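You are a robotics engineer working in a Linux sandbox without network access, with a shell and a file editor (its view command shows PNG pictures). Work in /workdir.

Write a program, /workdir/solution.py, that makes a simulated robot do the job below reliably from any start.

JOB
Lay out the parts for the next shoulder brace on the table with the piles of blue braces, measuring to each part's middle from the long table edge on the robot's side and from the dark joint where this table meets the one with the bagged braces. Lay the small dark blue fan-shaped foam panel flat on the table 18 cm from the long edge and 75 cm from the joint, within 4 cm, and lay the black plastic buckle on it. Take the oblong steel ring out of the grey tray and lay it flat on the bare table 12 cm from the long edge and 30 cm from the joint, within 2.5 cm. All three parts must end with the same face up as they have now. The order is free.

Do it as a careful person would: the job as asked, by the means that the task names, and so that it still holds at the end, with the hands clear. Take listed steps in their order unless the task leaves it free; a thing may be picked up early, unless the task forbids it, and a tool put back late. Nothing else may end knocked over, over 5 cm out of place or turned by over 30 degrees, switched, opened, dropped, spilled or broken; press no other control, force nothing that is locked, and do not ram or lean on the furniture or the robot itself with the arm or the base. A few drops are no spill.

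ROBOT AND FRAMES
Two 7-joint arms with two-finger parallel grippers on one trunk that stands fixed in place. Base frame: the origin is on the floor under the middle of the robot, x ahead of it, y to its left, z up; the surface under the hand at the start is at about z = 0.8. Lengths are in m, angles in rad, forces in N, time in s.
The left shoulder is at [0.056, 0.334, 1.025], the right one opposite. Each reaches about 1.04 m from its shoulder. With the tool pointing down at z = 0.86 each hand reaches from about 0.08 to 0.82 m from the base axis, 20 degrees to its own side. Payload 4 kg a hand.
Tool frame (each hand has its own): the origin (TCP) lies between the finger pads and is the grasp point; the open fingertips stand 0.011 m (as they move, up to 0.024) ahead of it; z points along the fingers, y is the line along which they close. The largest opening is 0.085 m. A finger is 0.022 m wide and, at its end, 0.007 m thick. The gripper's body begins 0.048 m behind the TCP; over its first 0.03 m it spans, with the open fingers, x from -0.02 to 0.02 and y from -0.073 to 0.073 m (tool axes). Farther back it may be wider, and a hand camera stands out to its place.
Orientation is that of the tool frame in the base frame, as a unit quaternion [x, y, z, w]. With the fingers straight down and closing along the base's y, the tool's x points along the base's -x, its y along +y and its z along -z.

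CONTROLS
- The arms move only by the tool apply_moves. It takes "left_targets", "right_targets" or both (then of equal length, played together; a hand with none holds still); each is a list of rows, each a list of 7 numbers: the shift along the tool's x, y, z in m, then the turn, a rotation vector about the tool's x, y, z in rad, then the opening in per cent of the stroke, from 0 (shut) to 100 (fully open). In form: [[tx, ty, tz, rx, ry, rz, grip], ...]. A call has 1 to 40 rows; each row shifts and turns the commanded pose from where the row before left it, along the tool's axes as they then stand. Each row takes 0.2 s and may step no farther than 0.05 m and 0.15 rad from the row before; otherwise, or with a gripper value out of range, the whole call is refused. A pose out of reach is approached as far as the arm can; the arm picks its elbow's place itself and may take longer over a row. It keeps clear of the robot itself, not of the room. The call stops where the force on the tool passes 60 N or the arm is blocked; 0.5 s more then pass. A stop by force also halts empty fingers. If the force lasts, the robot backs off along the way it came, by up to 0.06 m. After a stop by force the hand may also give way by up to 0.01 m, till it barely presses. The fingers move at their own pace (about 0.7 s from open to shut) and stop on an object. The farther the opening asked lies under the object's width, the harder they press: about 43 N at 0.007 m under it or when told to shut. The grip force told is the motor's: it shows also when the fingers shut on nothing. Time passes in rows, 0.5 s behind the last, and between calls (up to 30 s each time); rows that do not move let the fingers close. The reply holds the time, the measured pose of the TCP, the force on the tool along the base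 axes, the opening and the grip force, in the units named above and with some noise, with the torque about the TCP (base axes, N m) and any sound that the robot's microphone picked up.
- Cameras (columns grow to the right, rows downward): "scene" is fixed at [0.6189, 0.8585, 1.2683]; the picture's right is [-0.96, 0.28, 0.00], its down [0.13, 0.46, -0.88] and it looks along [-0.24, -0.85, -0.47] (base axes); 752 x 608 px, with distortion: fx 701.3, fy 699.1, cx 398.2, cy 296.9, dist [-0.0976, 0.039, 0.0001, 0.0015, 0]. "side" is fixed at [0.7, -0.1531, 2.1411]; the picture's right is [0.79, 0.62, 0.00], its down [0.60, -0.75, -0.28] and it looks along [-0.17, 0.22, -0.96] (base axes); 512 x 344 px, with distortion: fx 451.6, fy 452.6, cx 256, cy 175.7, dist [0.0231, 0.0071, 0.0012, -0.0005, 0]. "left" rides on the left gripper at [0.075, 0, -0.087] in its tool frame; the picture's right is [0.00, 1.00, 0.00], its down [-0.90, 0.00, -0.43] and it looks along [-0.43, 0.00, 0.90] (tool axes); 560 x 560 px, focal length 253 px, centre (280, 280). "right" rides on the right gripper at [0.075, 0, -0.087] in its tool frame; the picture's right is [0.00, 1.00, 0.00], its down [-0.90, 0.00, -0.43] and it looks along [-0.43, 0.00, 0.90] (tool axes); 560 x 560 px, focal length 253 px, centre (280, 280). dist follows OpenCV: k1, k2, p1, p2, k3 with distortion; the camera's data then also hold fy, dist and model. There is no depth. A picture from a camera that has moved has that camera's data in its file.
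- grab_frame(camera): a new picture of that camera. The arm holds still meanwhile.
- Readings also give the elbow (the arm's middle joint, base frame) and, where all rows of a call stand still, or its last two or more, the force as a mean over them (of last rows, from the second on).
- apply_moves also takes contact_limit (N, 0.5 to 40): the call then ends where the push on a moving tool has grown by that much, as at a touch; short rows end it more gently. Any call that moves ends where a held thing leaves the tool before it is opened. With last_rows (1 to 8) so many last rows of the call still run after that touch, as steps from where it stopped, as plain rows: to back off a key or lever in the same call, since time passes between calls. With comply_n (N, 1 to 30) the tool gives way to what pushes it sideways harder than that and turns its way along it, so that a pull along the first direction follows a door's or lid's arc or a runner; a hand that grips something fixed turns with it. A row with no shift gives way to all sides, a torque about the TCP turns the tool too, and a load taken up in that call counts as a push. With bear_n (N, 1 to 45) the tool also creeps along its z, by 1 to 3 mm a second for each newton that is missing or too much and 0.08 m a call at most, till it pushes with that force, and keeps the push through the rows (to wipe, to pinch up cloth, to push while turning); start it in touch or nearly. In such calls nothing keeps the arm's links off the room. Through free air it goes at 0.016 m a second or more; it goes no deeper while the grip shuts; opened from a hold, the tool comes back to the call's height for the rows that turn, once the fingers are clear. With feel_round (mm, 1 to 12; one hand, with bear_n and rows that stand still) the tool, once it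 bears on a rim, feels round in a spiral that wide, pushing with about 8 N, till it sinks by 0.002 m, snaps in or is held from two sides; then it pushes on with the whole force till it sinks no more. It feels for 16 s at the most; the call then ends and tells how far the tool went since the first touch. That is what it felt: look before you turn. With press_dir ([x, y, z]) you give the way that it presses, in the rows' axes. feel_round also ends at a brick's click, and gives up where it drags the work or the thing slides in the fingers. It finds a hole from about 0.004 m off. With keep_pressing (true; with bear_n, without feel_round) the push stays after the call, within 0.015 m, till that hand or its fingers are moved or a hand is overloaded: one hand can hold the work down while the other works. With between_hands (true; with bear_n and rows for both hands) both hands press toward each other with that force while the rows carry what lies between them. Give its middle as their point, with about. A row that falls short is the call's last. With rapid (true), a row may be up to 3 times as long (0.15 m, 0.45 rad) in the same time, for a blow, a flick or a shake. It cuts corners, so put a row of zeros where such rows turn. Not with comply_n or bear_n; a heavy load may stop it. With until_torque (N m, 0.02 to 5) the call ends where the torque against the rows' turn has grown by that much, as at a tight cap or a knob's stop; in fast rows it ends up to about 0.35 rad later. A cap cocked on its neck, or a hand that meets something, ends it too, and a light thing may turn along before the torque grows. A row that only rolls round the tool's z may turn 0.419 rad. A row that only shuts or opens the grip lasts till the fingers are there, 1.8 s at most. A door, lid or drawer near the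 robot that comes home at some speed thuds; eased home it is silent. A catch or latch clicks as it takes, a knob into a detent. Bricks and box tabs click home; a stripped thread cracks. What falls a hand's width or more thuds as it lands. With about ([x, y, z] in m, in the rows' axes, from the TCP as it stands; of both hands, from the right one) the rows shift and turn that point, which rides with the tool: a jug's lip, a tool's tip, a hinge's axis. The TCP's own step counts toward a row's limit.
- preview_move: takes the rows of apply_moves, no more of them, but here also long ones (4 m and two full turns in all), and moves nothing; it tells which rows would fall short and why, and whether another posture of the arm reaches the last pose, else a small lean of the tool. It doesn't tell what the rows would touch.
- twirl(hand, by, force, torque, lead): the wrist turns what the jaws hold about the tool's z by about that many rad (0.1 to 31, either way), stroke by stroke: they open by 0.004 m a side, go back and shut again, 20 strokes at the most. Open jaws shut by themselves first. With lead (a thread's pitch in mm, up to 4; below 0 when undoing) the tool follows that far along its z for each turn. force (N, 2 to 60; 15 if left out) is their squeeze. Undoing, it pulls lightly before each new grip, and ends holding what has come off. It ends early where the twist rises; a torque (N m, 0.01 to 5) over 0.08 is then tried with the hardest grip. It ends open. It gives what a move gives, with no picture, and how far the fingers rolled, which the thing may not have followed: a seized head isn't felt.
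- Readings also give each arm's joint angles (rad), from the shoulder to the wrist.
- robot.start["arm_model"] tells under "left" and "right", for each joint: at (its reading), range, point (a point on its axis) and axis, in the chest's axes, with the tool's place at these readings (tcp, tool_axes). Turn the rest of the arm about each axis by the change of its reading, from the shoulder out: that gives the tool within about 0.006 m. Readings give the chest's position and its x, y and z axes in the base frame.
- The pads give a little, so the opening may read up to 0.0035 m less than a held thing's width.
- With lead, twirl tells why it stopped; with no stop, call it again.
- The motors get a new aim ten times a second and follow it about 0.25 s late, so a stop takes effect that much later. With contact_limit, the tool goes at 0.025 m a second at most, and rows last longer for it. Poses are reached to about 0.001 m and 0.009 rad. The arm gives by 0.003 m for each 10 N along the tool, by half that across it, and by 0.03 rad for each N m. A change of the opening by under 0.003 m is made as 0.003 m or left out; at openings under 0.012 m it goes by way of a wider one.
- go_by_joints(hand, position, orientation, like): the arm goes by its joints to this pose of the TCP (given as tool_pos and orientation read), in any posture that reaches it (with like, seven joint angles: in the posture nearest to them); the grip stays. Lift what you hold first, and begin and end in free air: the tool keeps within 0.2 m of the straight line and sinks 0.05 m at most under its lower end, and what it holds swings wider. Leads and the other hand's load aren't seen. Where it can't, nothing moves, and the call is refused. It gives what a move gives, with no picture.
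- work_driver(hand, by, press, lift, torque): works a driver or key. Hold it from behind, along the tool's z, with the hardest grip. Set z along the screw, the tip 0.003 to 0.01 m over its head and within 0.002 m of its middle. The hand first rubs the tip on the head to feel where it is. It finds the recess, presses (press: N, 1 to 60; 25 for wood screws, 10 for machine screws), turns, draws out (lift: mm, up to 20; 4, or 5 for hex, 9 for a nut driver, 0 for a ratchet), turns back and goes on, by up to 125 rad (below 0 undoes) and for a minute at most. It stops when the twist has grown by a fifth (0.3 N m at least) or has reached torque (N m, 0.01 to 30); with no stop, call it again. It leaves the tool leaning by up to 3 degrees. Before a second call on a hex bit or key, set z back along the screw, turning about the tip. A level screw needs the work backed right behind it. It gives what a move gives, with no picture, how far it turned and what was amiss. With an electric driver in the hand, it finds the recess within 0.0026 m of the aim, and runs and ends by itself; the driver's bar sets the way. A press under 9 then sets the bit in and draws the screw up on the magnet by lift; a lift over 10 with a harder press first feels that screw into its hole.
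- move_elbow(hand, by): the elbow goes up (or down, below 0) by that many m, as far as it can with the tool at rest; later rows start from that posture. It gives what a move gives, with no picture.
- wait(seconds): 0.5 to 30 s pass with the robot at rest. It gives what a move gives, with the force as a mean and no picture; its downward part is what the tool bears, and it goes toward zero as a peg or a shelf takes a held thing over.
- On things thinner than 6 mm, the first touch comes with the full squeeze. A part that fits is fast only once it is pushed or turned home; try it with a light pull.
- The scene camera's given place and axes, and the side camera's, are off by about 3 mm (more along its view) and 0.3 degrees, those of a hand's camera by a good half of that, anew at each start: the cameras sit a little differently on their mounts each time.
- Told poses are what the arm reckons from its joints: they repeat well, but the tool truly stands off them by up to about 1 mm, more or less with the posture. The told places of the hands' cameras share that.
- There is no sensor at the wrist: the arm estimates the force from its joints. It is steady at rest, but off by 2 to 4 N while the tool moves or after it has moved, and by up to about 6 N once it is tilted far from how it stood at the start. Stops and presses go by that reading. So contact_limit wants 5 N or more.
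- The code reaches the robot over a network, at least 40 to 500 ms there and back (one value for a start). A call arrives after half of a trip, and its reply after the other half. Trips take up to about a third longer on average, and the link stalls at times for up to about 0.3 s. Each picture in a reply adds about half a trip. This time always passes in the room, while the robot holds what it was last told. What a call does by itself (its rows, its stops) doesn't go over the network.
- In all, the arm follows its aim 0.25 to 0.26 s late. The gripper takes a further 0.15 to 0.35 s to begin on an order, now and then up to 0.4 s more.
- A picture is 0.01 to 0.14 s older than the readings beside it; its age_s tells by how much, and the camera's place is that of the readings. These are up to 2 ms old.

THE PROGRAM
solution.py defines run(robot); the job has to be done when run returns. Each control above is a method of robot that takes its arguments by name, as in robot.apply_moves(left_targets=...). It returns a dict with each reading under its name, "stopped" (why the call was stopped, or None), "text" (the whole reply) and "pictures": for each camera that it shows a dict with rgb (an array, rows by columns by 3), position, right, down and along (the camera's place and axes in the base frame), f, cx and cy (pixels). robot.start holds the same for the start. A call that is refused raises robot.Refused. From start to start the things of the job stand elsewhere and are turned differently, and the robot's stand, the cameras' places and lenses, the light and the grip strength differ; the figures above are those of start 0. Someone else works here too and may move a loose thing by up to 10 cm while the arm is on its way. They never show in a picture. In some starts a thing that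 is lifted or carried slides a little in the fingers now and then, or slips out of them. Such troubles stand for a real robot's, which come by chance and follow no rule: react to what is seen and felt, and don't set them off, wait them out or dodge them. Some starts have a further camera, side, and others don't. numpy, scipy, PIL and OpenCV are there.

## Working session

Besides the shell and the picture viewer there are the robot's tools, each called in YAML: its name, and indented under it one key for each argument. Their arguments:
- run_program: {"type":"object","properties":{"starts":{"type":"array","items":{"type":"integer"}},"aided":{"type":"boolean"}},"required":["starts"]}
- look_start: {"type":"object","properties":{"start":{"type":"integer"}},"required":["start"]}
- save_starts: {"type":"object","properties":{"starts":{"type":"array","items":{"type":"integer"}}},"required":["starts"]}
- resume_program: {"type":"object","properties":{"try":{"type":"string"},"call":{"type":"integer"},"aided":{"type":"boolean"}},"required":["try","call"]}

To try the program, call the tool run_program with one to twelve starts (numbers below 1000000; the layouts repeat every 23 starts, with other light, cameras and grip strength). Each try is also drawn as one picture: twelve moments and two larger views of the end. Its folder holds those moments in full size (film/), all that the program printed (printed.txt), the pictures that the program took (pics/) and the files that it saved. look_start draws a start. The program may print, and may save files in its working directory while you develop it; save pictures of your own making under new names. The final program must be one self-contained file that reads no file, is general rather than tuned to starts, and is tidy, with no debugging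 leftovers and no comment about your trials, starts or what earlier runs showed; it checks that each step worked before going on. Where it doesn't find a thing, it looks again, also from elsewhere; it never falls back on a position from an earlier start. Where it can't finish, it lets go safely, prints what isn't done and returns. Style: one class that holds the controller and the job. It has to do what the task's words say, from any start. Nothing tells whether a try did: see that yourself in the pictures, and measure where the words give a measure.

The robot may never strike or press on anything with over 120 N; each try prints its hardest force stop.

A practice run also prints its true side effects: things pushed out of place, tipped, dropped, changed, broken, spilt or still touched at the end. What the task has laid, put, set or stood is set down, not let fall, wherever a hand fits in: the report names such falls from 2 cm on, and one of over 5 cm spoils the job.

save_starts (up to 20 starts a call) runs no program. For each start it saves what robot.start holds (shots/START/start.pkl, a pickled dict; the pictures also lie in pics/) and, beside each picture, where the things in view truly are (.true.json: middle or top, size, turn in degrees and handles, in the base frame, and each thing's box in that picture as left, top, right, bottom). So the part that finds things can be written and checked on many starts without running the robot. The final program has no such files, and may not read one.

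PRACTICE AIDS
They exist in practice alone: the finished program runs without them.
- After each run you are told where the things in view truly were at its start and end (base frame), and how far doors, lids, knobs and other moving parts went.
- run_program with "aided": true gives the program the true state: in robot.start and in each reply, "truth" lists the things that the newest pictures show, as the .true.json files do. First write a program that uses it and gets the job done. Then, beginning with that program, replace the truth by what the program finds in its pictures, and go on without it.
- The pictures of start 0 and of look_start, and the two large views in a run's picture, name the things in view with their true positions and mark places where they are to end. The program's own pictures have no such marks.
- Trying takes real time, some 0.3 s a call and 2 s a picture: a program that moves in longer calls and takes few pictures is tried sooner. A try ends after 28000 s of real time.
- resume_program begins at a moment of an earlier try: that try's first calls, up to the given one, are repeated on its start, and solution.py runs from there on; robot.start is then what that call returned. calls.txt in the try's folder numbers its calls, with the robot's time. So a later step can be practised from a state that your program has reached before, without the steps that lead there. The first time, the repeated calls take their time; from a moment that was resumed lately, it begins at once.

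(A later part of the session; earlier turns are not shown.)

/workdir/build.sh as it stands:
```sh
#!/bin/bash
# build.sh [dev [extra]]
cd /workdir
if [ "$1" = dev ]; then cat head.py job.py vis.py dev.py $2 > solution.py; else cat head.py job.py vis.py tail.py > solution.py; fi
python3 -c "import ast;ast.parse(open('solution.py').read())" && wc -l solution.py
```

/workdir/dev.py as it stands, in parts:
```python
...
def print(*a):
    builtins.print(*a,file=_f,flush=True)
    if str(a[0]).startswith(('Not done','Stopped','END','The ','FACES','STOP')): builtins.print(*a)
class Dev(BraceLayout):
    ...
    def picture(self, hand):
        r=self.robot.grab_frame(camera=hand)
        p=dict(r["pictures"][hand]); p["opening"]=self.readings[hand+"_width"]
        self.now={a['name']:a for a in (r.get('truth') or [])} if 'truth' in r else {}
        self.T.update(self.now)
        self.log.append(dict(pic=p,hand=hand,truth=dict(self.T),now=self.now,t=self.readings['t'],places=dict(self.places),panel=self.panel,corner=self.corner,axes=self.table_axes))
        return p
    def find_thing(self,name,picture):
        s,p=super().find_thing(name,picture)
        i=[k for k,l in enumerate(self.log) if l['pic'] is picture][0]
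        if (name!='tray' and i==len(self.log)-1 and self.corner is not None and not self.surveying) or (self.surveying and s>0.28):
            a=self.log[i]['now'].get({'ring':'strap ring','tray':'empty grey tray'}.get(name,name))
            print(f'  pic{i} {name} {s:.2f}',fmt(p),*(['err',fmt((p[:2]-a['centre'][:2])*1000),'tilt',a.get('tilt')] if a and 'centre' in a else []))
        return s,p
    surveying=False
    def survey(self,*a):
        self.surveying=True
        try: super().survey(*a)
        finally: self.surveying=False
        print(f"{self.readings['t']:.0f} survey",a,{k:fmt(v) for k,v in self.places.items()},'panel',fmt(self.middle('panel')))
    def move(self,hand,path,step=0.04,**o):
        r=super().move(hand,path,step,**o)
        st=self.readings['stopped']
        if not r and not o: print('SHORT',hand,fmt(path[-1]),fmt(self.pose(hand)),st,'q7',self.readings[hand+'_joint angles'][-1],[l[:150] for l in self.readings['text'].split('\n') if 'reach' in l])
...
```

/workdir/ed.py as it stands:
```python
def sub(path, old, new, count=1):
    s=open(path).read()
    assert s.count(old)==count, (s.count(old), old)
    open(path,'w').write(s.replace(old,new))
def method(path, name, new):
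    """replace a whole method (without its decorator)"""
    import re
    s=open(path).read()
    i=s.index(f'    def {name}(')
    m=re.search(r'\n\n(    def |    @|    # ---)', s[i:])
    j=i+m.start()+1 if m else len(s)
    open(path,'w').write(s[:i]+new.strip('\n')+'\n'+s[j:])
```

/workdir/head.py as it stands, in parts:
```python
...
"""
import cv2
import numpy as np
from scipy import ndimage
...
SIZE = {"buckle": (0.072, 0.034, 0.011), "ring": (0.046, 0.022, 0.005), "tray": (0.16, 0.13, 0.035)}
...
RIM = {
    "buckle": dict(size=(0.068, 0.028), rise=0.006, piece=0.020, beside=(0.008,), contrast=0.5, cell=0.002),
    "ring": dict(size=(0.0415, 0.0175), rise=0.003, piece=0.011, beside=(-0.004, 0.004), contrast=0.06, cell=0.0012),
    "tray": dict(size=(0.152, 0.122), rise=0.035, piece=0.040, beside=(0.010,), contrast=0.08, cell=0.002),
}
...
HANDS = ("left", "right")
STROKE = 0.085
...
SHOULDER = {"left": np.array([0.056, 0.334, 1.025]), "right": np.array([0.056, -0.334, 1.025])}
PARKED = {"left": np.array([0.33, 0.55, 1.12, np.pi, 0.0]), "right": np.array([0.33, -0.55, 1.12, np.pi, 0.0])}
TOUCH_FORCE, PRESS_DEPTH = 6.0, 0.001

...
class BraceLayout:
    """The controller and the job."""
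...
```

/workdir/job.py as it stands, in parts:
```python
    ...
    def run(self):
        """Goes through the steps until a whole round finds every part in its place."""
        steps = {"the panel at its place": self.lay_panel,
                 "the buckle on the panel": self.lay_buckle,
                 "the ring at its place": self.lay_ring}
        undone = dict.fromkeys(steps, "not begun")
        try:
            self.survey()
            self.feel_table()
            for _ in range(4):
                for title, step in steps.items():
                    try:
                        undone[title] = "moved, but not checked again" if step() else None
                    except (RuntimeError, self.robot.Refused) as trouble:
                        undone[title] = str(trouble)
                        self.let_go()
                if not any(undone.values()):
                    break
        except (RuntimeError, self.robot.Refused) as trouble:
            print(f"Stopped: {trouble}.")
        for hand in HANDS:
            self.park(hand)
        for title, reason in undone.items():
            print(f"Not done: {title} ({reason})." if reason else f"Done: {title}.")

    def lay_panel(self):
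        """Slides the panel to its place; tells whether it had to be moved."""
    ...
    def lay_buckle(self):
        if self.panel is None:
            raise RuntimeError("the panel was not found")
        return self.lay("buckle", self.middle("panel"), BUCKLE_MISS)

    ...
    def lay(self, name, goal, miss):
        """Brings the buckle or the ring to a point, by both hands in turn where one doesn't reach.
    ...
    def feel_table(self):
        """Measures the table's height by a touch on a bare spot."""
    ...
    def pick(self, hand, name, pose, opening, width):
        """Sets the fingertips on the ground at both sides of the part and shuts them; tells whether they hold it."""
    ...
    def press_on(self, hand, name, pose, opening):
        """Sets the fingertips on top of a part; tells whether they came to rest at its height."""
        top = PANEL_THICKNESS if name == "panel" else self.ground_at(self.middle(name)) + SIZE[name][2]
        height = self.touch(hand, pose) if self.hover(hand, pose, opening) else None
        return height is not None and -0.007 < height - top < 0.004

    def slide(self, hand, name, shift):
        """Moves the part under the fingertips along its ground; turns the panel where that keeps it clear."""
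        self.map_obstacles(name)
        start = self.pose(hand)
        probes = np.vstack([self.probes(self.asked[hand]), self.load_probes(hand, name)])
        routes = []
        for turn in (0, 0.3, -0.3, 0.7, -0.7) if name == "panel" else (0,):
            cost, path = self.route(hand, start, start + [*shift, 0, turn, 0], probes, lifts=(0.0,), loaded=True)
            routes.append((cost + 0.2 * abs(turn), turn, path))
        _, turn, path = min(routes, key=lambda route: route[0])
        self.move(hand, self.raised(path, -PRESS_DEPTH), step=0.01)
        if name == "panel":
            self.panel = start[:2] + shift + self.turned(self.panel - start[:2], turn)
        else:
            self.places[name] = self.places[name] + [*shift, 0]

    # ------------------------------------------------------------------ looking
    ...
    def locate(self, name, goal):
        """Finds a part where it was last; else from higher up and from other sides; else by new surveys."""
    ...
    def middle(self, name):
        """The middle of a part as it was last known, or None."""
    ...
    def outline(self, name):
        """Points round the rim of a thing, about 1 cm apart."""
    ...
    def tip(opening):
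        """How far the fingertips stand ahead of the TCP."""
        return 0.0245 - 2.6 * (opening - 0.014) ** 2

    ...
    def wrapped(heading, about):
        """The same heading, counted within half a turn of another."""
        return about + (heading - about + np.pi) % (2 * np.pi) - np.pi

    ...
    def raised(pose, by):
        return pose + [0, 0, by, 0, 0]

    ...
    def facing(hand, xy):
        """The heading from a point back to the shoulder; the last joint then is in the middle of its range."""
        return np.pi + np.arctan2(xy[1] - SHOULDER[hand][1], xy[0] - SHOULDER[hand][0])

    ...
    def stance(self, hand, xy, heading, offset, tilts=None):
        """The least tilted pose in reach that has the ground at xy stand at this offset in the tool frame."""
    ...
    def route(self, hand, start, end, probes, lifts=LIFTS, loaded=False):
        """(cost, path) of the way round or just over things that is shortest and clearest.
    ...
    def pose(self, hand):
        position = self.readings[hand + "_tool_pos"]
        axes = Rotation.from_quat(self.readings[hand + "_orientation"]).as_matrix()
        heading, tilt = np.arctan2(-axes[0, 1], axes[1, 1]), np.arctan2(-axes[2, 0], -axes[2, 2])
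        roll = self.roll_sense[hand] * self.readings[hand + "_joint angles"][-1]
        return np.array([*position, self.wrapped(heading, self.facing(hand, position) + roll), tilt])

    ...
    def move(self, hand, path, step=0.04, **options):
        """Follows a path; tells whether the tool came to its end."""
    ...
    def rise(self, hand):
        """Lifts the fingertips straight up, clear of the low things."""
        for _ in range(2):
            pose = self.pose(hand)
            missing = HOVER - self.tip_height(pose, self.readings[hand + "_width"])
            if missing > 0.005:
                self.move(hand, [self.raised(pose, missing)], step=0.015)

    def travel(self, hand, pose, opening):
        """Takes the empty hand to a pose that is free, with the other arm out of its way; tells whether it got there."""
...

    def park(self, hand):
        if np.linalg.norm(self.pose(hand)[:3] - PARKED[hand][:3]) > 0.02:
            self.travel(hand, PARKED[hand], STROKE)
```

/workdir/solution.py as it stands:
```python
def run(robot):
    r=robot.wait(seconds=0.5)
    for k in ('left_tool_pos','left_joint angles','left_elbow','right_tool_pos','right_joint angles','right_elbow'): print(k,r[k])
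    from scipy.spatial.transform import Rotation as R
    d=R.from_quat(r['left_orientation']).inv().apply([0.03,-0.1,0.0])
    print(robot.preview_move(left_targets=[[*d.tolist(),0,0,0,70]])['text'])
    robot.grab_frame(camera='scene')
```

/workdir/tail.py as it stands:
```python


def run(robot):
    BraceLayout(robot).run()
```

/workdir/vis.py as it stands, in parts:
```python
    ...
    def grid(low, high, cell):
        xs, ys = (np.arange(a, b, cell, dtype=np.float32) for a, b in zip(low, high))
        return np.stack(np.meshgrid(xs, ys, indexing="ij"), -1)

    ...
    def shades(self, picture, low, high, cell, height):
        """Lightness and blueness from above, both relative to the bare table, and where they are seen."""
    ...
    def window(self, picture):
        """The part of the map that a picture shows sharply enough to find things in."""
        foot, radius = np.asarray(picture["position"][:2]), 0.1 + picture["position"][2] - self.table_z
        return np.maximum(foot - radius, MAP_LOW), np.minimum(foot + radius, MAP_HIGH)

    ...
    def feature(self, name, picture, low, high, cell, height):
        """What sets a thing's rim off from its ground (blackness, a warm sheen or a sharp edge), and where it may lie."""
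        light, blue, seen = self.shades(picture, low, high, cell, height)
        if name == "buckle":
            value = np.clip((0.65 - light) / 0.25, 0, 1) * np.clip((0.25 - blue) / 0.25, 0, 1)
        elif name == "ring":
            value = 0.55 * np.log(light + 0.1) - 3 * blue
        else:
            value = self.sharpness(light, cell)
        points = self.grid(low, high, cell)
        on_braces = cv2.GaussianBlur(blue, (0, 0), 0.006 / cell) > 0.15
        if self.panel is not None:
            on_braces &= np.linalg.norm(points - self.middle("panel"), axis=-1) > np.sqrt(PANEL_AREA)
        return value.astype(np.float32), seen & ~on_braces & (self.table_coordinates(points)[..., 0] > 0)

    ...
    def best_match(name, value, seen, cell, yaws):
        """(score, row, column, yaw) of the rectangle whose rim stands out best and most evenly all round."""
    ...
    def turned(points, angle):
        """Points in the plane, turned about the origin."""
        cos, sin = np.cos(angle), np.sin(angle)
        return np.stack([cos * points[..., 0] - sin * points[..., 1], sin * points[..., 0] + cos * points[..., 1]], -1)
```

```bash
cd /workdir && cat > e2.py <<'E'
from ed import *
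H,J='head.py','job.py'
sub(H,'''TOUCH_FORCE, PRESS_DEPTH''','''NEUTRAL_JOINTS = [0.0, 0.3, 0.0, 1.6, 0.0, 1.2, 0.0]
TOUCH_FORCE, PRESS_DEPTH''')
method(J,'park','''
    def park(self, hand):
        """Takes the hand aside, and there unwinds an arm whose joints stand far from their middles."""
        if np.linalg.norm(self.pose(hand)[:3] - PARKED[hand][:3]) < 0.02 or not self.travel(hand, PARKED[hand], STROKE):
            return
        if np.abs(np.subtract(self.readings[hand + "_joint angles"], NEUTRAL_JOINTS)).max() > 1.2:
            with contextlib.suppress(self.robot.Refused):
                self.readings = self.robot.go_by_joints(hand=hand, position=self.readings[hand + "_tool_pos"],
                                                        orientation=self.readings[hand + "_orientation"], like=NEUTRAL_JOINTS)
''')
sub(H,'import cv2\n','import contextlib\n\nimport cv2\n')
sub(J,'''            routes.append((cost + 0.2 * abs(turn), turn, path))
        _, turn, path = min(routes, key=lambda route: route[0])
        self.move(hand, self.raised(path, -PRESS_DEPTH), step=0.01)
        if name == "panel":
            self.panel = start[:2] + shift + self.turned(self.panel - start[:2], turn)
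        else:
            self.places[name] = self.places[name] + [*shift, 0]
''','''            routes.append((cost + 0.2 * abs(turn), path))
        self.move(hand, self.raised(min(routes, key=lambda route: route[0])[1], -PRESS_DEPTH), step=0.01)
        moved = self.pose(hand) - start
        if name == "panel":
            self.panel = start[:2] + moved[:2] + self.turned(self.panel - start[:2], moved[3])
        else:
            self.places[name] = self.places[name] + moved[[0, 1, 3]]
''')
E
python3 e2.py
cat > evalring.py <<'E'
import pickle,sys,glob,time,numpy as np,cv2
from multiprocessing import Pool
cv2.setNumThreads(1)
exec(open('head.py').read()+open('job.py').read()+open('vis.py').read())
class R: start={'arm_model':{h:{'axis':[[0,0,1]]} for h in HANDS}}
def data():
    for f in sorted(glob.glob('runs/015_*/log.pkl')+glob.glob('runs/016_*/log.pkl')):
        if 'start4/' in f: continue
        L=pickle.load(open(f,'rb'))
        for i,e in enumerate(L):
            a=e['now'].get('strap ring'); p=e['pic']
            if a and np.linalg.norm(np.array(a['centre'][:2])-p['position'][:2])<(0.13 if i>7 else 0.3) and (i>7 or i in (0,3)):
                yield f[5:-8],i,p,np.array(a['centre']),L[-1]
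def hp(light,cell,s=0.0015):
    l=np.log(light+.1); return cv2.GaussianBlur(np.abs(l-cv2.GaussianBlur(l,(0,0),s/cell)),(0,0),0.001/cell)
lg=lambda l:np.log(l+.1)
F={'cur':(lambda l,b,c:.55*lg(l)-3*b,.06),
   'b':(lambda l,b,c:-3*b,.06),
   '.25l+b':(lambda l,b,c:.25*lg(l)-3*b,.06),
   '.25l+b+2hp':(lambda l,b,c:.25*lg(l)-3*b+2*hp(l,c),.09),
   '.4l+b+4hp':(lambda l,b,c:.4*lg(l)-3*b+4*hp(l,c),.12)}
def one(d):
    run,i,p,c,last=d
    j=BraceLayout(R); j.corner=last['corner']; j.table_axes=last['axes']; j.panel=last['panel']
    cell=0.0012; low,high=j.window(p)
    _,seen=j.feature('ring',p,low,high,cell,0.003)
    l,b,_=j.shades(p,low,high,cell,0.003); g=j.grid(low,high,cell)
    near=np.linalg.norm(g-c[:2],axis=-1)<0.045
    lo,hi=c[:2]-0.045,c[:2]+0.045
    l2,b2,s2=j.shades(p,lo,hi,cell/2,c[2]-.8+.001)
    out=[]
    for n,(f,k) in F.items():
        RIM['ring']['contrast']=k
        v=f(l,b,cell).astype(np.float32)
        r,cc=np.where(near); sl=np.s_[r.min():r.max(),cc.min():cc.max()]
        t=j.best_match('ring',v[sl],seen[sl],cell,np.arange(0,np.pi,np.pi/24))
        t2=j.best_match('ring',f(l2,b2,cell/2).astype(np.float32),s2,cell/2,t[3]+np.arange(-5,6)*.022)[0]
        fa=j.best_match('ring',v,seen&~near,cell,np.arange(0,np.pi,np.pi/24))[0]
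        out+=[t[0],t2,fa]
    return run,i,p['position'][2]-.8,out
if __name__=='__main__':
    with Pool(2) as P: res=list(P.imap(one,data()))
    pickle.dump(res,open('ringres.pkl','wb'))
    A=np.array([r[3] for r in res]); print(len(A))
    for k,n in enumerate(F):
        t,t2,fa=A[:,3*k:3*k+3].T
        print(f'{n:12} coarse',np.percentile(t,[0,3,10,50]).round(2),'fine',np.percentile(t2,[0,3,10,50]).round(2),'false',np.percentile(fa,[50,90,97,100]).round(2),'margin',np.percentile(t-fa,[0,3,10,50]).round(2))
E
time python3 evalring.py
```

```text
108
cur          coarse [0.18 0.36 0.45 0.64] fine [0.21 0.45 0.49 0.69] false [0.05 0.25 0.3  0.37] margin [-0.13  0.12  0.21  0.58]
b            coarse [0.42 0.5  0.53 0.67] fine [0.46 0.54 0.58 0.74] false [0.05 0.15 0.19 0.32] margin [0.21 0.36 0.4  0.61]
.25l+b       coarse [0.48 0.5  0.56 0.68] fine [0.49 0.54 0.59 0.73] false [0.05 0.22 0.27 0.31] margin [0.17 0.27 0.36 0.62]
.25l+b+2hp   coarse [0.41 0.49 0.54 0.65] fine [0.49 0.55 0.63 0.74] false [0.07 0.24 0.28 0.34] margin [0.16 0.26 0.38 0.57]
.4l+b+4hp    coarse [0.33 0.43 0.51 0.63] fine [0.42 0.53 0.6  0.74] false [0.11 0.25 0.29 0.43] margin [0.07 0.18 0.35 0.5 ]
real	5m17.983s
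user	10m24.838s
sys	0m4.579s
```

```bash
cd /workdir && cat > evalring2.py <<'E'
import evalring as E
from evalring import *
E.F.clear()
E.F.update({'b':(lambda l,b,c:-3*b,.06),'.13l+b':(lambda l,b,c:.13*lg(l)-3*b,.06),'.25l+b':(lambda l,b,c:.25*lg(l)-3*b,.06),'b+1hp':(lambda l,b,c:.1*lg(l)-3*b+hp(l,c),.07)})
def old():
    for run,idx in (('008_start0',[2,13,14,15,16,17,18,19,20,21,22,23,24,31,44,46,47]),('008_start3',[2,15,16,17,18,19,20,21,22,23,114,115,116,117,118,119,120,121,122,135]),('010_start7',[2,18,19,24,27])):
        L=pickle.load(open(f'runs/{run}/log.pkl','rb'))
        for i in idx:
            c=np.array(L[i]['truth']['strap ring']['centre'])
            if np.linalg.norm(c[:2]-L[i]['pic']['position'][:2])<.25: yield run,i,L[i]['pic'],c,L[-1]
if __name__=='__main__':
    prev=pickle.load(open('ringres.pkl','rb'))
    hard={(r[0],r[1]) for r in prev if min(r[3][3],r[3][4],r[3][6],r[3][7])<0.58 or max(r[3][5],r[3][8])>.22}
    D=list(old())+[d for d in data() if (d[0],d[1]) in hard]
    with Pool(2) as P: res=list(P.imap(one,D))
    A=np.array([r[3] for r in res]); print(len(A))
    for r in res:
        a=np.array(r[3]).reshape(-1,3)
        if a[:,:2].min()<.5: print(r[0],r[1],'h%.2f'%r[2],' | '.join('%.2f %.2f %.2f'%tuple(x) for x in a))
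    for k,n in enumerate(E.F):
        t,t2,fa=A[:,3*k:3*k+3].T
        print(f'{n:12} coarse',np.percentile(t,[0,3,10,50]).round(2),'fine',np.percentile(t2,[0,3,10,50]).round(2),'false',np.percentile(fa,[50,90,97,100]).round(2),'margin',np.percentile(t-fa,[0,3,10,50]).round(2))
E
time python3 evalring2.py
```

```text
70
015_start3 14 h0.26 0.56 0.58 0.14 | 0.53 0.55 0.22 | 0.48 0.49 0.27 | 0.54 0.56 0.25
015_start7 14 h0.26 0.52 0.56 0.14 | 0.52 0.55 0.20 | 0.50 0.53 0.27 | 0.61 0.64 0.21
016_start16 18 h0.26 0.53 0.58 0.32 | 0.50 0.56 0.31 | 0.48 0.54 0.31 | 0.48 0.55 0.28
016_start2 0 h0.42 0.50 0.59 0.06 | 0.63 0.67 0.06 | 0.69 0.73 0.05 | 0.57 0.66 0.05
016_start2 14 h0.26 0.50 0.56 0.13 | 0.50 0.55 0.19 | 0.48 0.53 0.22 | 0.53 0.57 0.21
016_start22 3 h0.42 0.46 0.53 0.16 | 0.51 0.61 0.12 | 0.58 0.64 0.12 | 0.51 0.54 0.17
016_start8 3 h0.42 0.42 0.46 0.09 | 0.52 0.55 0.07 | 0.57 0.59 0.07 | 0.52 0.57 0.10
b            coarse [0.42 0.5  0.51 0.59] fine [0.46 0.53 0.56 0.65] false [0.09 0.19 0.21 0.32] margin [0.21 0.32 0.37 0.51]
.13l+b       coarse [0.5  0.51 0.54 0.63] fine [0.55 0.55 0.58 0.69] false [0.09 0.23 0.25 0.31] margin [0.18 0.31 0.34 0.54]
.25l+b       coarse [0.48 0.48 0.53 0.66] fine [0.49 0.53 0.57 0.7 ] false [0.09 0.25 0.27 0.31] margin [0.17 0.23 0.3  0.57]
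b+1hp        coarse [0.48 0.51 0.54 0.63] fine [0.54 0.56 0.6  0.69] false [0.11 0.24 0.27 0.29] margin [0.2  0.3  0.33 0.51]
real	2m40.852s
user	5m17.300s
sys	0m1.650s
```

```bash
cd /workdir && python3 - <<'E'
from ed import *
sub('vis.py','value = 0.55 * np.log(light + 0.1) - 3 * blue','value = 0.15 * np.log(light + 0.1) - 3 * blue')
sub('job.py','''        try:
            self.survey()
''','''        try:
            for hand in HANDS:
                self.park(hand)
            self.survey()
''')
sub('dev.py','''        r=self.robot.grab_frame(camera=hand)
''','''        if self.readings['t']>900: raise KeyError('dev time limit')
        r=self.robot.grab_frame(camera=hand)
''')
sub('dev.py','''    surveying=False
    def survey''','''    def park(self,hand):
        t=self.readings['t']; super().park(hand)
        if self.readings['t']>t: print(f"{self.readings['t']:.0f} parked",hand,self.readings[hand+'_joint angles'],'unwound' if 'joints' in self.readings['text'][:200] else '')
    surveying=False
    def survey''')
E
./build.sh dev
```

```text
949 solution.py
```

run_program:
  starts: [4,25,6,9,10,13]
  aided: true

```text
start 4: the program ran to its end; ended at 344 s after 118 calls; force stops 0; side effects: none; picture: runs/017_start4/film.png
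truly, at the start (base frame, m): foam panel middle [0.463, 0.171, 0.805], turned -11.0 degrees; buckle middle [0.506, 0.385, 0.805], turned 115.0 degrees; strap ring middle [0.55, -0.28, 0.806], turned 0.0 degrees; marker pen middle [0.55, 0.31, 0.809], turned 0.0 degrees; empty grey tray middle [0.55, -0.28, 0.817], turned 0.0 degrees; blue date stamp middle [0.668, 0.191, 0.825], turned -42.0 degrees; pen middle [0.585, 0.52, 0.805], turned -17.0 degrees
truly, at the end (base frame, m): foam panel middle [0.513, -0.056, 0.804]; buckle middle [0.528, -0.051, 0.814], turned 113.0 degrees; strap ring middle [0.47, 0.397, 0.802], turned 27.0 degrees; pen middle [0.585, 0.52, 0.805], turned -17.0 degrees
The buckle slipped out of the fingers; whether it kept its face up can't be seen.
END t 341.6 cpu 49 corner [0.351 0.698] pics 24
FACES {'foam panel': None, 'buckle': 0, 'strap ring': 0}

start 25: the program ran to its end; ended at 346 s after 132 calls; force stops 0; side effects: none; picture: runs/017_start25/film.png
truly, at the start (base frame, m): foam panel middle [0.481, 0.09, 0.805], turned 0.0 degrees; buckle middle [0.465, 0.366, 0.805], turned -116.0 degrees; strap ring middle [0.55, -0.33, 0.806], turned 0.0 degrees; marker pen middle [0.55, 0.26, 0.809], turned 0.0 degrees; empty grey tray middle [0.55, -0.33, 0.817], turned 0.0 degrees; pen middle [0.585, 0.47, 0.805], turned -17.0 degrees; blue date stamp middle [0.668, 0.141, 0.825], turned -42.0 degrees
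truly, at the end (base frame, m): foam panel middle [0.516, -0.105, 0.804]; buckle middle [0.533, -0.095, 0.814], turned -156.0 degrees; strap ring middle [0.47, 0.351, 0.802], turned 29.0 degrees; pen middle [0.585, 0.47, 0.805], turned -17.0 degrees; empty grey tray middle [0.55, -0.33, 0.817], turned 0.0 degrees
The buckle slipped out of the fingers; whether it kept its face up can't be seen.
The buckle slipped out of the fingers; whether it kept its face up can't be seen.
END t 344.7 cpu 50 corner [0.352 0.650] pics 26
FACES {'foam panel': None, 'buckle': 0, 'strap ring': 0}

start 6: the program ran to its end; ended at 300 s after 103 calls; force stops 0; side effects: none; picture: runs/017_start6/film.png
truly, at the start (base frame, m): foam panel middle [0.487, -0.074, 0.805], turned 89.0 degrees; buckle middle [0.653, 0.516, 0.805], turned -90.0 degrees; strap ring middle [0.55, -0.38, 0.806], turned 0.0 degrees; marker pen middle [0.55, 0.21, 0.809], turned 0.0 degrees; empty grey tray middle [0.55, -0.38, 0.817], turned 0.0 degrees; blue date stamp middle [0.668, 0.091, 0.825], turned -42.0 degrees; pen middle [0.585, 0.42, 0.805], turned -17.0 degrees
truly, at the end (base frame, m): foam panel middle [0.54, -0.158, 0.804]; buckle middle [0.532, -0.141, 0.814], turned -121.0 degrees; strap ring middle [0.471, 0.302, 0.802], turned -3.0 degrees; empty grey tray middle [0.55, -0.38, 0.817], turned 0.0 degrees; pen middle [0.585, 0.42, 0.805], turned -17.0 degrees
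END t 297.6 cpu 47 corner [0.349 0.602] pics 22
FACES {'foam panel': None, 'buckle': 0, 'strap ring': 0}

start 9: the program ran to its end; ended at 291 s after 116 calls; force stops 0; side effects: none; picture: runs/017_start9/film.png
truly, at the start (base frame, m): foam panel middle [0.514, -0.061, 0.805], turned 92.0 degrees; buckle middle [0.521, 0.399, 0.805], turned 105.0 degrees; strap ring middle [0.6, -0.33, 0.806], turned 0.0 degrees; marker pen middle [0.6, 0.26, 0.809], turned 0.0 degrees; empty grey tray middle [0.6, -0.33, 0.817], turned 0.0 degrees; blue date stamp middle [0.718, 0.141, 0.825], turned -42.0 degrees; pen middle [0.635, 0.47, 0.805], turned -17.0 degrees
truly, at the end (base frame, m): foam panel middle [0.592, -0.11, 0.804]; buckle middle [0.578, -0.106, 0.814], turned 132.0 degrees; strap ring middle [0.522, 0.348, 0.802], turned -1.0 degrees; pen middle [0.635, 0.47, 0.805], turned -17.0 degrees
END t 290.3 cpu 49 corner [0.402 0.648] pics 24
FACES {'foam panel': None, 'buckle': 0, 'strap ring': 0}

start 10: the program ran to its end; ended at 316 s after 116 calls; force stops 0; side effects: none; picture: runs/017_start10/film.png
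truly, at the start (base frame, m): foam panel middle [0.435, -0.093, 0.805], turned 104.0 degrees; buckle middle [0.646, 0.339, 0.805], turned -92.0 degrees; strap ring middle [0.55, -0.33, 0.806], turned 0.0 degrees; marker pen middle [0.55, 0.26, 0.809], turned 0.0 degrees; blue date stamp middle [0.668, 0.141, 0.825], turned -42.0 degrees; pen middle [0.585, 0.47, 0.805], turned -17.0 degrees; empty grey tray middle [0.55, -0.33, 0.817], turned 0.0 degrees
truly, at the end (base frame, m): foam panel middle [0.535, -0.113, 0.804]; buckle middle [0.527, -0.1, 0.814], turned -122.0 degrees; strap ring middle [0.47, 0.351, 0.802], turned 26.0 degrees; pen middle [0.585, 0.47, 0.805], turned -17.0 degrees; empty grey tray middle [0.55, -0.33, 0.817], turned 0.0 degrees
END t 314.7 cpu 49 corner [0.350 0.651] pics 24
FACES {'foam panel': None, 'buckle': 0, 'strap ring': 0}

start 13: the program ran to its end; ended at 300 s after 110 calls; force stops 0; side effects: none; picture: runs/017_start13/film.png
truly, at the start (base frame, m): foam panel middle [0.511, 0.13, 0.805], turned -167.0 degrees; buckle middle [0.624, 0.436, 0.805], turned -134.0 degrees; strap ring middle [0.6, -0.28, 0.806], turned 0.0 degrees; marker pen middle [0.6, 0.31, 0.809], turned 0.0 degrees; pen middle [0.635, 0.52, 0.805], turned -17.0 degrees; blue date stamp middle [0.718, 0.191, 0.825], turned -42.0 degrees; empty grey tray middle [0.6, -0.28, 0.817], turned 0.0 degrees
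truly, at the end (base frame, m): foam panel middle [0.591, -0.031, 0.804]; buckle middle [0.588, -0.042, 0.814], turned -136.0 degrees; strap ring middle [0.524, 0.399, 0.802], turned 28.0 degrees; pen middle [0.635, 0.52, 0.805], turned -17.0 degrees
END t 298.4 cpu 47 corner [0.403 0.700] pics 23
FACES {'foam panel': None, 'buckle': 0, 'strap ring': 0}
```

```bash
cd /workdir; grep -E "parked|SHORT|PREVIEW" runs/017_start4/trace.txt | cut -c1-150; cat > summ.py <<'E'
import sys,glob,re
for d in sorted(glob.glob(f'runs/{sys.argv[1]}_*')):
    T=open(d+'/trace.txt').read().split('\n'); print('==',d[5:])
    low={}
    surv=True
    for l in T:
        if ' survey ' in l:
            if not surv or 'ring' not in l or 'buckle' not in l or 'tray' not in l or 'None' in l: print('  ',l[:170])
            surv=False
        m=re.match(r'  pic(\d+) (ring|buckle) (\S+)',l)
        if m and not surv:
            low.setdefault(m[2],[]).append(m[3])
        if re.search(r'SHORT|PREVIEW|STOP|pick.*False|nudge|still .* False|> None F|Not done',l): print('  ',l[:125] if 'left the tool' not in l else 'slip '+l[6:85])
    print('   scores',{k:' '.join(v) for k,v in low.items()})
E
python3 summ.py 017
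```

```text
13 parked left [-0.565, 0.08, 0.143, 1.539, -0.017, 1.525, 0.714] 
21 parked right [-0.412, 0.079, 0.309, 1.541, -0.026, 1.529, 0.716] 
42 parked right [-0.602, 0.082, 0.094, 1.534, -0.007, 1.531, 0.691] 
138 parked left [-0.742, 0.089, -0.063, 1.525, 0.009, 1.532, 0.682] 
149 parked right [-0.564, 0.079, 0.141, 1.539, -0.016, 1.525, 0.707] 
SHORT left [0.525 -0.048 0.850 1.988 -0.002] [0.486 0.100 0.847 1.988 0.002] stopped in row 13 (left hand): the held thing left the tool; the commande
221 parked left [-0.571, 0.073, 0.129, 1.546, -0.009, 1.524, 0.696] 
272 parked right [-0.288, 0.072, 0.447, 1.55, -0.031, 1.529, 0.731] 
315 parked left [-0.672, 0.079, 0.021, 1.541, -0.003, 1.522, 0.695] 
332 parked right [-0.354, 0.07, 0.372, 1.555, -0.03, 1.522, 0.728] 
342 parked left [-0.656, 0.086, 0.033, 1.529, 0.0, 1.531, 0.688] 
== 017_start10
   247 pick left ring [0.436 0.198 0.822 3.709 -0.000] 0.0440 0.0220 -> False w 0.044
   scores {'buckle': '0.63 0.63 0.60 0.60', 'ring': '0.61 0.64 0.79 0.79 0.80 0.80 0.79 0.81'}
== 017_start13
   104 touch left [0.499 0.134 0.827 2.717 -0.000] -> None F [-2.2, -0.2, 2.6]
   scores {'buckle': '0.62 0.64 0.62 0.62', 'ring': '0.54 0.65 0.76 0.80 0.77 0.78'}
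== 017_start25
   slip left [0.532 -0.096 0.851 3.751 0.008] [0.431 0.106 0.835 4.048 -0.001] stopped 
   slip left [0.532 -0.096 0.851 2.525 -0.001] [0.473 0.029 0.850 3.252 -0.004] stopped
   scores {'buckle': '0.63 0.62 0.62 0.62 0.62 0.63 0.62 0.62', 'ring': '0.62 0.68 0.78 0.79 0.78 0.78'}
== 017_start4
   slip left [0.525 -0.048 0.850 1.988 -0.002] [0.486 0.100 0.847 1.988 0.002] stopped 
   scores {'buckle': '0.63 0.60 0.58 0.59 0.61 0.60', 'ring': '0.58 0.64 0.76 0.79 0.78 0.79'}
== 017_start6
   scores {'buckle': '0.64 0.63 0.62 0.62', 'ring': '0.58 0.64 0.80 0.79 0.72 0.73'}
== 017_start9
   146 pick left buckle [0.521 0.399 0.820 1.855 -0.000] 0.0560 0.0340 -> False w 0.0564
   scores {'buckle': '0.63 0.59 0.63 0.59 0.61 0.62', 'ring': '0.60 0.66 0.72 0.77 0.74 0.71'}
```

```bash
cd /workdir && python3 - <<'E'
import pickle,glob,numpy as np
for f in sorted(glob.glob('runs/00[67]_*/log.pkl')+glob.glob('runs/01[0567]_*/log.pkl')):
    L=pickle.load(open(f,'rb')); last={}
    out=[]
    for e in L:
        T=e.get('now',e['truth'])
        T={a['name']:a for a in T} if isinstance(T,list) else T
        for n in ('strap ring','empty grey tray','marker pen','pen','blue date stamp'):
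            if n in T and 'centre' in T[n]:
                c=np.array(T[n]['centre'][:2])
                if n in last and np.linalg.norm(c-last[n])>.004 and (n!='strap ring' or c[1]<-0.17): out.append((n,last[n].tolist(),c.tolist(),T[n].get('yaw')))
                last[n]=c
    if out: print(f[5:-8],out)
E
```

```text
007_start5 [('strap ring', [0.55, -0.28], [0.584, -0.223], 2.0)]
```

```bash
cd /workdir && sed -i 's/np.array(\[0.33, 0.55, 1.12, np.pi, 0.0\])/np.array([0.37, 0.58, 1.12, np.pi, 0.0])/; s/np.array(\[0.33, -0.55, 1.12, np.pi, 0.0\])/np.array([0.37, -0.58, 1.12, np.pi, 0.0])/' head.py && cat > scen.py <<'E'

# ---- scenario set-up (development only): the robot itself puts the parts into awkward places, then the job starts afresh
def truth(d,name):
    return np.array(d.T[name]['centre'][:2])
def shove(d,hand,name,target,tilts=None,heading=None):
    d.locate(name,d.middle(name)); xy=d.middle(name)
    h=d.places[name][2]+np.pi/2 if heading is None else heading
    h=min((h,h+np.pi),key=lambda a:abs(d.wrapped(a,d.facing(hand,xy))-d.facing(hand,xy)))
    pose=d.stance(hand,xy,h,[0,0,d.tip(0.013)+SIZE[name][2]],tilts)
    if d.press_on(hand,name,pose,0.013):
        d.move(hand,[d.pose(hand)+[*(target-xy),-0.001,0,0]],0.01)
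        d.places[name][:2]=target
    d.rise(hand)
job_run=run
def run(robot):
    d=Dev(robot)
    for hand in HANDS: d.park(hand)
    d.survey(); d.feel_table()
    b=truth(d,'buckle'); tray=truth(d,'empty grey tray')
    near=lambda p:np.linalg.norm(b-p)<0.004
    if near((0.822,0.538)):
        shove(d,'left','buckle',np.array([0.884,0.596]),[-0.55],d.facing('left',b))
        shove(d,'right','ring',tray+[-0.036,0])
    elif near((0.577,0.313)):
        d.lay('buckle',np.array([0.60,0.33]),0.004) if 0 else None
        shove(d,'left','buckle',b+[0.02,-0.013])
        shove(d,'right','ring',tray+[-0.036,-0.062])
    elif near((0.465,0.366)):
        d.lay_panel(); d.lay_buckle()
        far=d.panel[np.argmax(d.panel[:,1]+0.3*d.panel[:,0])]
        d.lay('ring',d.middle('panel')+0.9*(d.outline('panel')[np.argmax(d.outline('panel')[:,0])]-d.middle('panel')),0.012)
        m=d.middle('panel')+[-0.005,0.05]
        pose=d.stance('right',m,d.facing('right',m)+1.5,[0,0,d.tip(0.02)])
        if d.press_on('right','panel',pose,0.02): d.move('right',[d.pose('right')+[-0.03,0.07,-0.001,0,0]],0.01)
        d.rise('right')
    else:
        shove(d,'right','ring',tray+[0.036,0.062])
    for hand in HANDS: d.park(hand)
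    builtins.print('SET UP',{a['name']:a['centre'][:2] for a in robot.grab_frame(camera='scene')['truth']})
    print('================ job')
    robot.start={**robot.start,**d.readings}
    d.readings['t']
    job_run(robot)
E
sed -i "s/self.readings\['t'\]>900/self.readings['t']>1300/" dev.py; ./build.sh dev scen.py
```

```text
992 solution.py
```

run_program:
  starts: [0,7,11,2]
  aided: true

```text
start 0: the program ran to its end; ended at 405 s after 146 calls; force stops 0; side effects: none; picture: runs/018_start0/film.png
truly, at the start (base frame, m): foam panel middle [0.481, 0.14, 0.805], turned 0.0 degrees; buckle middle [0.671, 0.338, 0.805], turned -69.0 degrees; strap ring middle [0.55, -0.28, 0.806], turned 0.0 degrees; marker pen middle [0.55, 0.31, 0.809], turned 0.0 degrees; empty grey tray middle [0.55, -0.28, 0.817], turned 0.0 degrees; blue date stamp middle [0.668, 0.191, 0.825], turned -42.0 degrees; pen middle [0.585, 0.52, 0.805], turned -17.0 degrees
truly, at the end (base frame, m): foam panel middle [0.517, -0.058, 0.804]; buckle middle [0.528, -0.047, 0.814], turned -66.0 degrees; strap ring middle [0.471, 0.399, 0.802], turned -175.0 degrees; pen middle [0.585, 0.52, 0.805], turned -17.0 degrees
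SET UP {'foam panel': [0.481, 0.14], 'buckle': [0.671, 0.338], 'strap ring': [0.539, -0.33], 'pen': [0.585, 0.52], 'marker pen': [0.55, 0.31]}
END t 403.8 cpu 54 corner [0.351 0.700] pics 33
FACES {'foam panel': None, 'buckle': 0, 'strap ring': 0}

start 7: the program ran to its end; ended at 385 s after 143 calls; force stops 0; side effects: none; picture: runs/018_start7/film.png
truly, at the start (base frame, m): foam panel middle [0.481, 0.09, 0.805], turned 0.0 degrees; buckle middle [0.822, 0.538, 0.805], turned 28.0 degrees; strap ring middle [0.55, -0.33, 0.806], turned 0.0 degrees; empty grey tray middle [0.55, -0.33, 0.817], turned 0.0 degrees; marker pen middle [0.55, 0.26, 0.809], turned 0.0 degrees; blue date stamp middle [0.668, 0.141, 0.825], turned -42.0 degrees; pen middle [0.585, 0.47, 0.805], turned -17.0 degrees
truly, at the end (base frame, m): foam panel middle [0.52, -0.106, 0.804]; buckle middle [0.528, -0.095, 0.814], turned -31.0 degrees; strap ring middle [0.472, 0.351, 0.802], turned -5.0 degrees; pen middle [0.585, 0.47, 0.805], turned -17.0 degrees; empty grey tray middle [0.55, -0.33, 0.817], turned 0.0 degrees
SET UP {'foam panel': [0.481, 0.09], 'buckle': [0.866, 0.578], 'strap ring': [0.53, -0.33], 'pen': [0.585, 0.47], 'empty grey tray': [0.55, -0.33]}
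The ring slipped out of the fingers; whether it kept its face up can't be seen.
END t 384.1 cpu 49 corner [0.351 0.650] pics 32
FACES {'foam panel': None, 'buckle': 0, 'strap ring': 0}

start 11: the program ran to its end; ended at 387 s after 145 calls; force stops 0; side effects: none; picture: runs/018_start11/film.png
truly, at the start (base frame, m): foam panel middle [0.531, 0.09, 0.805], turned 0.0 degrees; buckle middle [0.577, 0.313, 0.805], turned 157.0 degrees; strap ring middle [0.6, -0.33, 0.806], turned 0.0 degrees; marker pen middle [0.6, 0.26, 0.809], turned 0.0 degrees; pen middle [0.635, 0.47, 0.805], turned -17.0 degrees; blue date stamp middle [0.718, 0.141, 0.825], turned -42.0 degrees; empty grey tray middle [0.6, -0.33, 0.817], turned 0.0 degrees
truly, at the end (base frame, m): foam panel middle [0.567, -0.103, 0.804]; buckle middle [0.581, -0.095, 0.814], turned 159.0 degrees; strap ring middle [0.523, 0.351, 0.802], turned -1.0 degrees; pen middle [0.635, 0.47, 0.805], turned -17.0 degrees
SET UP {'foam panel': [0.531, 0.09], 'buckle': [0.612, 0.321], 'strap ring': [0.594, -0.341], 'pen': [0.635, 0.47]}
END t 386.8 cpu 48 corner [0.402 0.650] pics 32
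FACES {'foam panel': None, 'buckle': 0, 'strap ring': 0}

start 2: the program ran to its end; ended at 556 s after 210 calls; force stops 0; side effects: none; picture: runs/018_start2/film.png
truly, at the start (base frame, m): foam panel middle [0.481, 0.09, 0.805], turned 0.0 degrees; buckle middle [0.465, 0.366, 0.805], turned -116.0 degrees; strap ring middle [0.55, -0.33, 0.806], turned 0.0 degrees; marker pen middle [0.55, 0.26, 0.809], turned 0.0 degrees; blue date stamp middle [0.668, 0.141, 0.825], turned -42.0 degrees; pen middle [0.585, 0.47, 0.805], turned -17.0 degrees; empty grey tray middle [0.55, -0.33, 0.817], turned 0.0 degrees
truly, at the end (base frame, m): foam panel middle [0.518, -0.108, 0.804]; buckle middle [0.528, -0.097, 0.814], turned -49.0 degrees; strap ring middle [0.472, 0.35, 0.802], turned 10.0 degrees; pen middle [0.585, 0.47, 0.805], turned -17.0 degrees; empty grey tray middle [0.55, -0.33, 0.817], turned 0.0 degrees
SET UP {'foam panel': [0.488, -0.039], 'buckle': [0.501, -0.03], 'strap ring': [0.6, -0.093], 'pen': [0.585, 0.47], 'empty grey tray': [0.55, -0.33]}
END t 555.2 cpu 63 corner [0.347 0.650] pics 44
FACES {'foam panel': None, 'buckle': 0, 'strap ring': 0}
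```

```bash
cd /workdir; for s in 0 7 11 2; do echo == $s; grep -E "touch|slid|nudge|slide|====|SHORT|PREVIEW|pick|plan_grip.*None" runs/018_start$s/trace.txt | cut -c1-125 | head -$([ $s = 2 ] && echo 40 || echo 22); done
```

```text
== 0
86 touch left [0.472 0.400 0.823 3.299 -0.000] -> -0.0004 F [-0.7, 0.3, 3.9]
112 touch right [0.550 -0.279 0.833 4.734 -0.000] -> None F [0.3, -0.1, 3.9]
================ job
192 touch left [0.472 0.400 0.823 3.299 -0.000] -> -0.0003 F [-1.1, 0.4, 1.4]
209 touch left [0.495 0.132 0.827 2.711 -0.000] -> 0.0062 F [0.2, -0.5, 3.3]
  slid; force [-1.9, 3.2, 6.7]
216 slide left panel [0.036 -0.182] -> None
254 touch left [0.674 0.336 0.820 1.985 0.000] -> 0.0001 F [-0.6, 0.8, 3.2]
256 pick left buckle [0.672 0.337 0.820 1.919 -0.000] 0.0560 0.0340 -> True w 0.034
265 touch left [0.529 -0.049 0.831 1.984 -0.002] -> 0.0081 F [-0.6, 0.7, 3.9]
297 touch right [0.539 -0.329 0.827 3.272 0.000] -> 0.0296 F [0.0, -2.1, 1.4]
298 pick right ring [0.540 -0.330 0.827 3.206 -0.000] 0.0360 0.0220 -> False w 0.036
317 touch right [0.540 -0.329 0.821 1.658 0.000] -> 0.0047 F [0.9, -2.5, -1.1]
320 pick right ring [0.540 -0.330 0.821 1.658 -0.000] 0.0680 0.0460 -> True w 0.046
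329 touch right [0.444 0.205 0.822 3.751 0.001] -> 0.0010 F [0.0, -1.2, 1.8]
359 touch left [0.445 0.206 0.822 2.181 0.000] -> 0.0003 F [-1.5, 0.1, 2.2]
361 pick left ring [0.445 0.205 0.822 2.160 -0.000] 0.0440 0.0220 -> True w 0.0221
368 touch left [0.470 0.400 0.824 3.228 -0.004] -> 0.0002 F [-0.9, 0.2, 2.5]
== 7
87 touch left [0.472 0.350 0.823 3.180 -0.000] -> 0.0000 F [-0.2, 0.0, 1.9]
103 touch left [0.806 0.533 0.836 3.402 -0.550] -> 0.0112 F [0.3, -0.7, 2.4]
  slid; force [-1.5, -2.1, 4.2]
129 touch right [0.548 -0.330 0.834 1.593 -0.000] -> 0.0088 F [-1.5, -0.4, 1.3]
  slid; force [0.5, -1.1, 3.7]
================ job
207 touch left [0.472 0.350 0.823 3.180 -0.000] -> 0.0000 F [-0.1, -0.1, 2.6]
224 touch left [0.495 0.081 0.827 2.618 -0.000] -> 0.0064 F [-0.3, -0.2, 3.9]
  slid; force [-0.8, 2.8, 5.0]
230 slide left panel [0.037 -0.180] -> None
265 touch left [0.859 0.573 0.823 3.643 -0.450] -> 0.0001 F [-0.3, -0.3, 1.6]
267 pick left buckle [0.861 0.574 0.823 3.643 -0.450] 0.0560 0.0340 -> True w 0.034
277 touch left [0.521 -0.092 0.834 2.595 -0.454] -> 0.0121 F [0.6, 0.3, 3.7]
309 touch right [0.528 -0.331 0.826 3.120 0.000] -> 0.0038 F [-0.6, 0.3, 1.5]
312 pick right ring [0.529 -0.330 0.826 3.120 -0.000] 0.0440 0.0220 -> True w 0.0221
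SHORT right [0.442 0.198 0.836 3.120 0.000] [0.443 0.199 0.834 3.120 0.002] stopped in row 21 (right hand): the held thing le
342 touch left [0.442 0.130 0.822 3.055 0.000] -> -0.0001 F [-0.7, 0.3, 1.2]
345 pick left ring [0.443 0.129 0.822 3.055 -0.000] 0.0440 0.0220 -> True w 0.0221
351 touch left [0.472 0.351 0.824 3.056 -0.004] -> 0.0002 F [0.4, 0.0, 1.7]
== 11
83 touch left [0.492 0.364 0.823 3.210 -0.000] -> -0.0005 F [2.4, -1.5, 1.7]
99 touch left [0.637 0.357 0.835 4.342 -0.000] -> 0.0109 F [-0.4, -0.2, 2.4]
  slid; force [1.6, 1.2, 1.8]
124 touch right [0.600 -0.332 0.833 4.690 -0.000] -> 0.0096 F [0.8, -0.7, -1.3]
  slid; force [1.4, 0.3, -1.4]
================ job
203 touch left [0.520 0.352 0.823 3.180 -0.000] -> -0.0006 F [0.6, -0.3, 1.8]
220 touch left [0.545 0.080 0.826 2.663 -0.000] -> 0.0058 F [-1.6, -2.7, 3.3]
  slid; force [0.8, 3.4, 6.1]
227 slide left panel [0.037 -0.180] -> None
264 touch left [0.612 0.320 0.819 2.771 0.000] -> 0.0001 F [-0.4, -1.0, 2.2]
266 pick left buckle [0.613 0.320 0.819 2.793 -0.000] 0.0560 0.0340 -> True w 0.034
273 touch left [0.580 -0.095 0.831 2.772 -0.005] -> 0.0082 F [0.2, -1.1, 2.9]
306 touch right [0.594 -0.343 0.826 3.120 0.000] -> 0.0043 F [0.9, -0.4, -1.3]
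308 pick right ring [0.594 -0.342 0.826 3.142 -0.000] 0.0440 0.0220 -> True w 0.022
316 touch right [0.493 0.165 0.824 3.118 -0.002] -> 0.0008 F [-0.5, 0.0, 0.0]
344 touch left [0.493 0.164 0.822 3.120 0.000] -> -0.0000 F [-0.3, 0.0, 1.9]
347 pick left ring [0.493 0.164 0.822 3.120 -0.000] 0.0440 0.0220 -> True w 0.022
352 touch left [0.521 0.351 0.824 3.120 -0.002] -> 0.0008 F [-0.5, -0.3, 1.3]
== 2
86 touch left [0.534 0.332 0.823 3.137 -0.000] -> -0.0004 F [0.3, 0.9, 1.7]
103 touch left [0.493 0.083 0.827 2.619 -0.000] -> 0.0064 F [0.3, 1.1, 2.7]
  slid; force [1.4, 2.7, 3.3]
110 slide left panel [0.037 -0.182] -> None
148 touch left [0.462 0.366 0.820 4.277 0.000] -> -0.0003 F [-0.5, 1.3, 1.6]
150 pick left buckle [0.463 0.365 0.820 4.299 -0.000] 0.0560 0.0340 -> True w 0.0341
158 touch left [0.529 -0.099 0.831 4.270 0.002] -> 0.0072 F [0.1, 1.7, 2.7]
191 touch right [0.549 -0.330 0.826 3.120 0.000] -> 0.0043 F [0.4, -0.5, 2.5]
194 pick right ring [0.550 -0.330 0.826 3.164 -0.000] 0.0440 0.0220 -> True w 0.022
199 touch right [0.620 -0.169 0.832 3.118 0.000] -> 0.0058 F [0.7, 0.4, 4.1]
219 touch right [0.523 -0.049 0.832 5.189 -0.000] -> 0.0065 F [-0.7, -0.6, 4.5]
  slid; force [0.8, -4.0, 6.7]
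================ job
301 touch left [0.468 0.350 0.823 3.180 -0.000] -> -0.0010 F [-0.1, 0.3, 1.0]
329 touch right [0.499 -0.033 0.827 4.364 0.000] -> 0.0075 F [-0.1, -0.6, 4.6]
332 pick right buckle [0.499 -0.032 0.827 4.386 -0.000] 0.0560 0.0340 -> True w 0.0341
337 touch right [0.557 0.102 0.822 4.361 0.000] -> 0.0010 F [0.5, -0.8, 2.0]
377 touch right [0.593 -0.095 0.821 3.316 0.000] -> 0.0054 F [0.2, 0.8, 4.8]
380 pick right ring [0.594 -0.095 0.821 3.294 -0.000] 0.0440 0.0220 -> True w 0.022
385 touch right [0.638 0.000 0.823 3.318 -0.006] -> 0.0033 F [-0.5, -2.5, 1.4]
424 touch right [0.498 -0.039 0.826 3.731 -0.000] -> 0.0076 F [-0.6, -2.0, 3.6]
  slid; force [-0.9, 1.9, 5.2]
428 slide right panel [0.032 -0.061] -> None
458 touch left [0.558 0.105 0.819 1.222 0.000] -> 0.0004 F [0.3, -0.6, 2.0]
461 pick left buckle [0.557 0.106 0.819 1.222 -0.000] 0.0560 0.0340 -> True w 0.0341
468 touch left [0.528 -0.098 0.831 2.268 -0.008] -> 0.0082 F [0.0, 2.1, 1.7]
510 touch left [0.643 0.003 0.821 3.316 0.000] -> -0.0001 F [0.8, 2.0, 1.6]
512 pick left ring [0.644 0.002 0.821 3.338 -0.000] 0.0440 0.0220 -> True w 0.022
519 touch left [0.468 0.350 0.823 3.314 0.003] -> 0.0000 F [0.2, 1.0, 0.8]
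```

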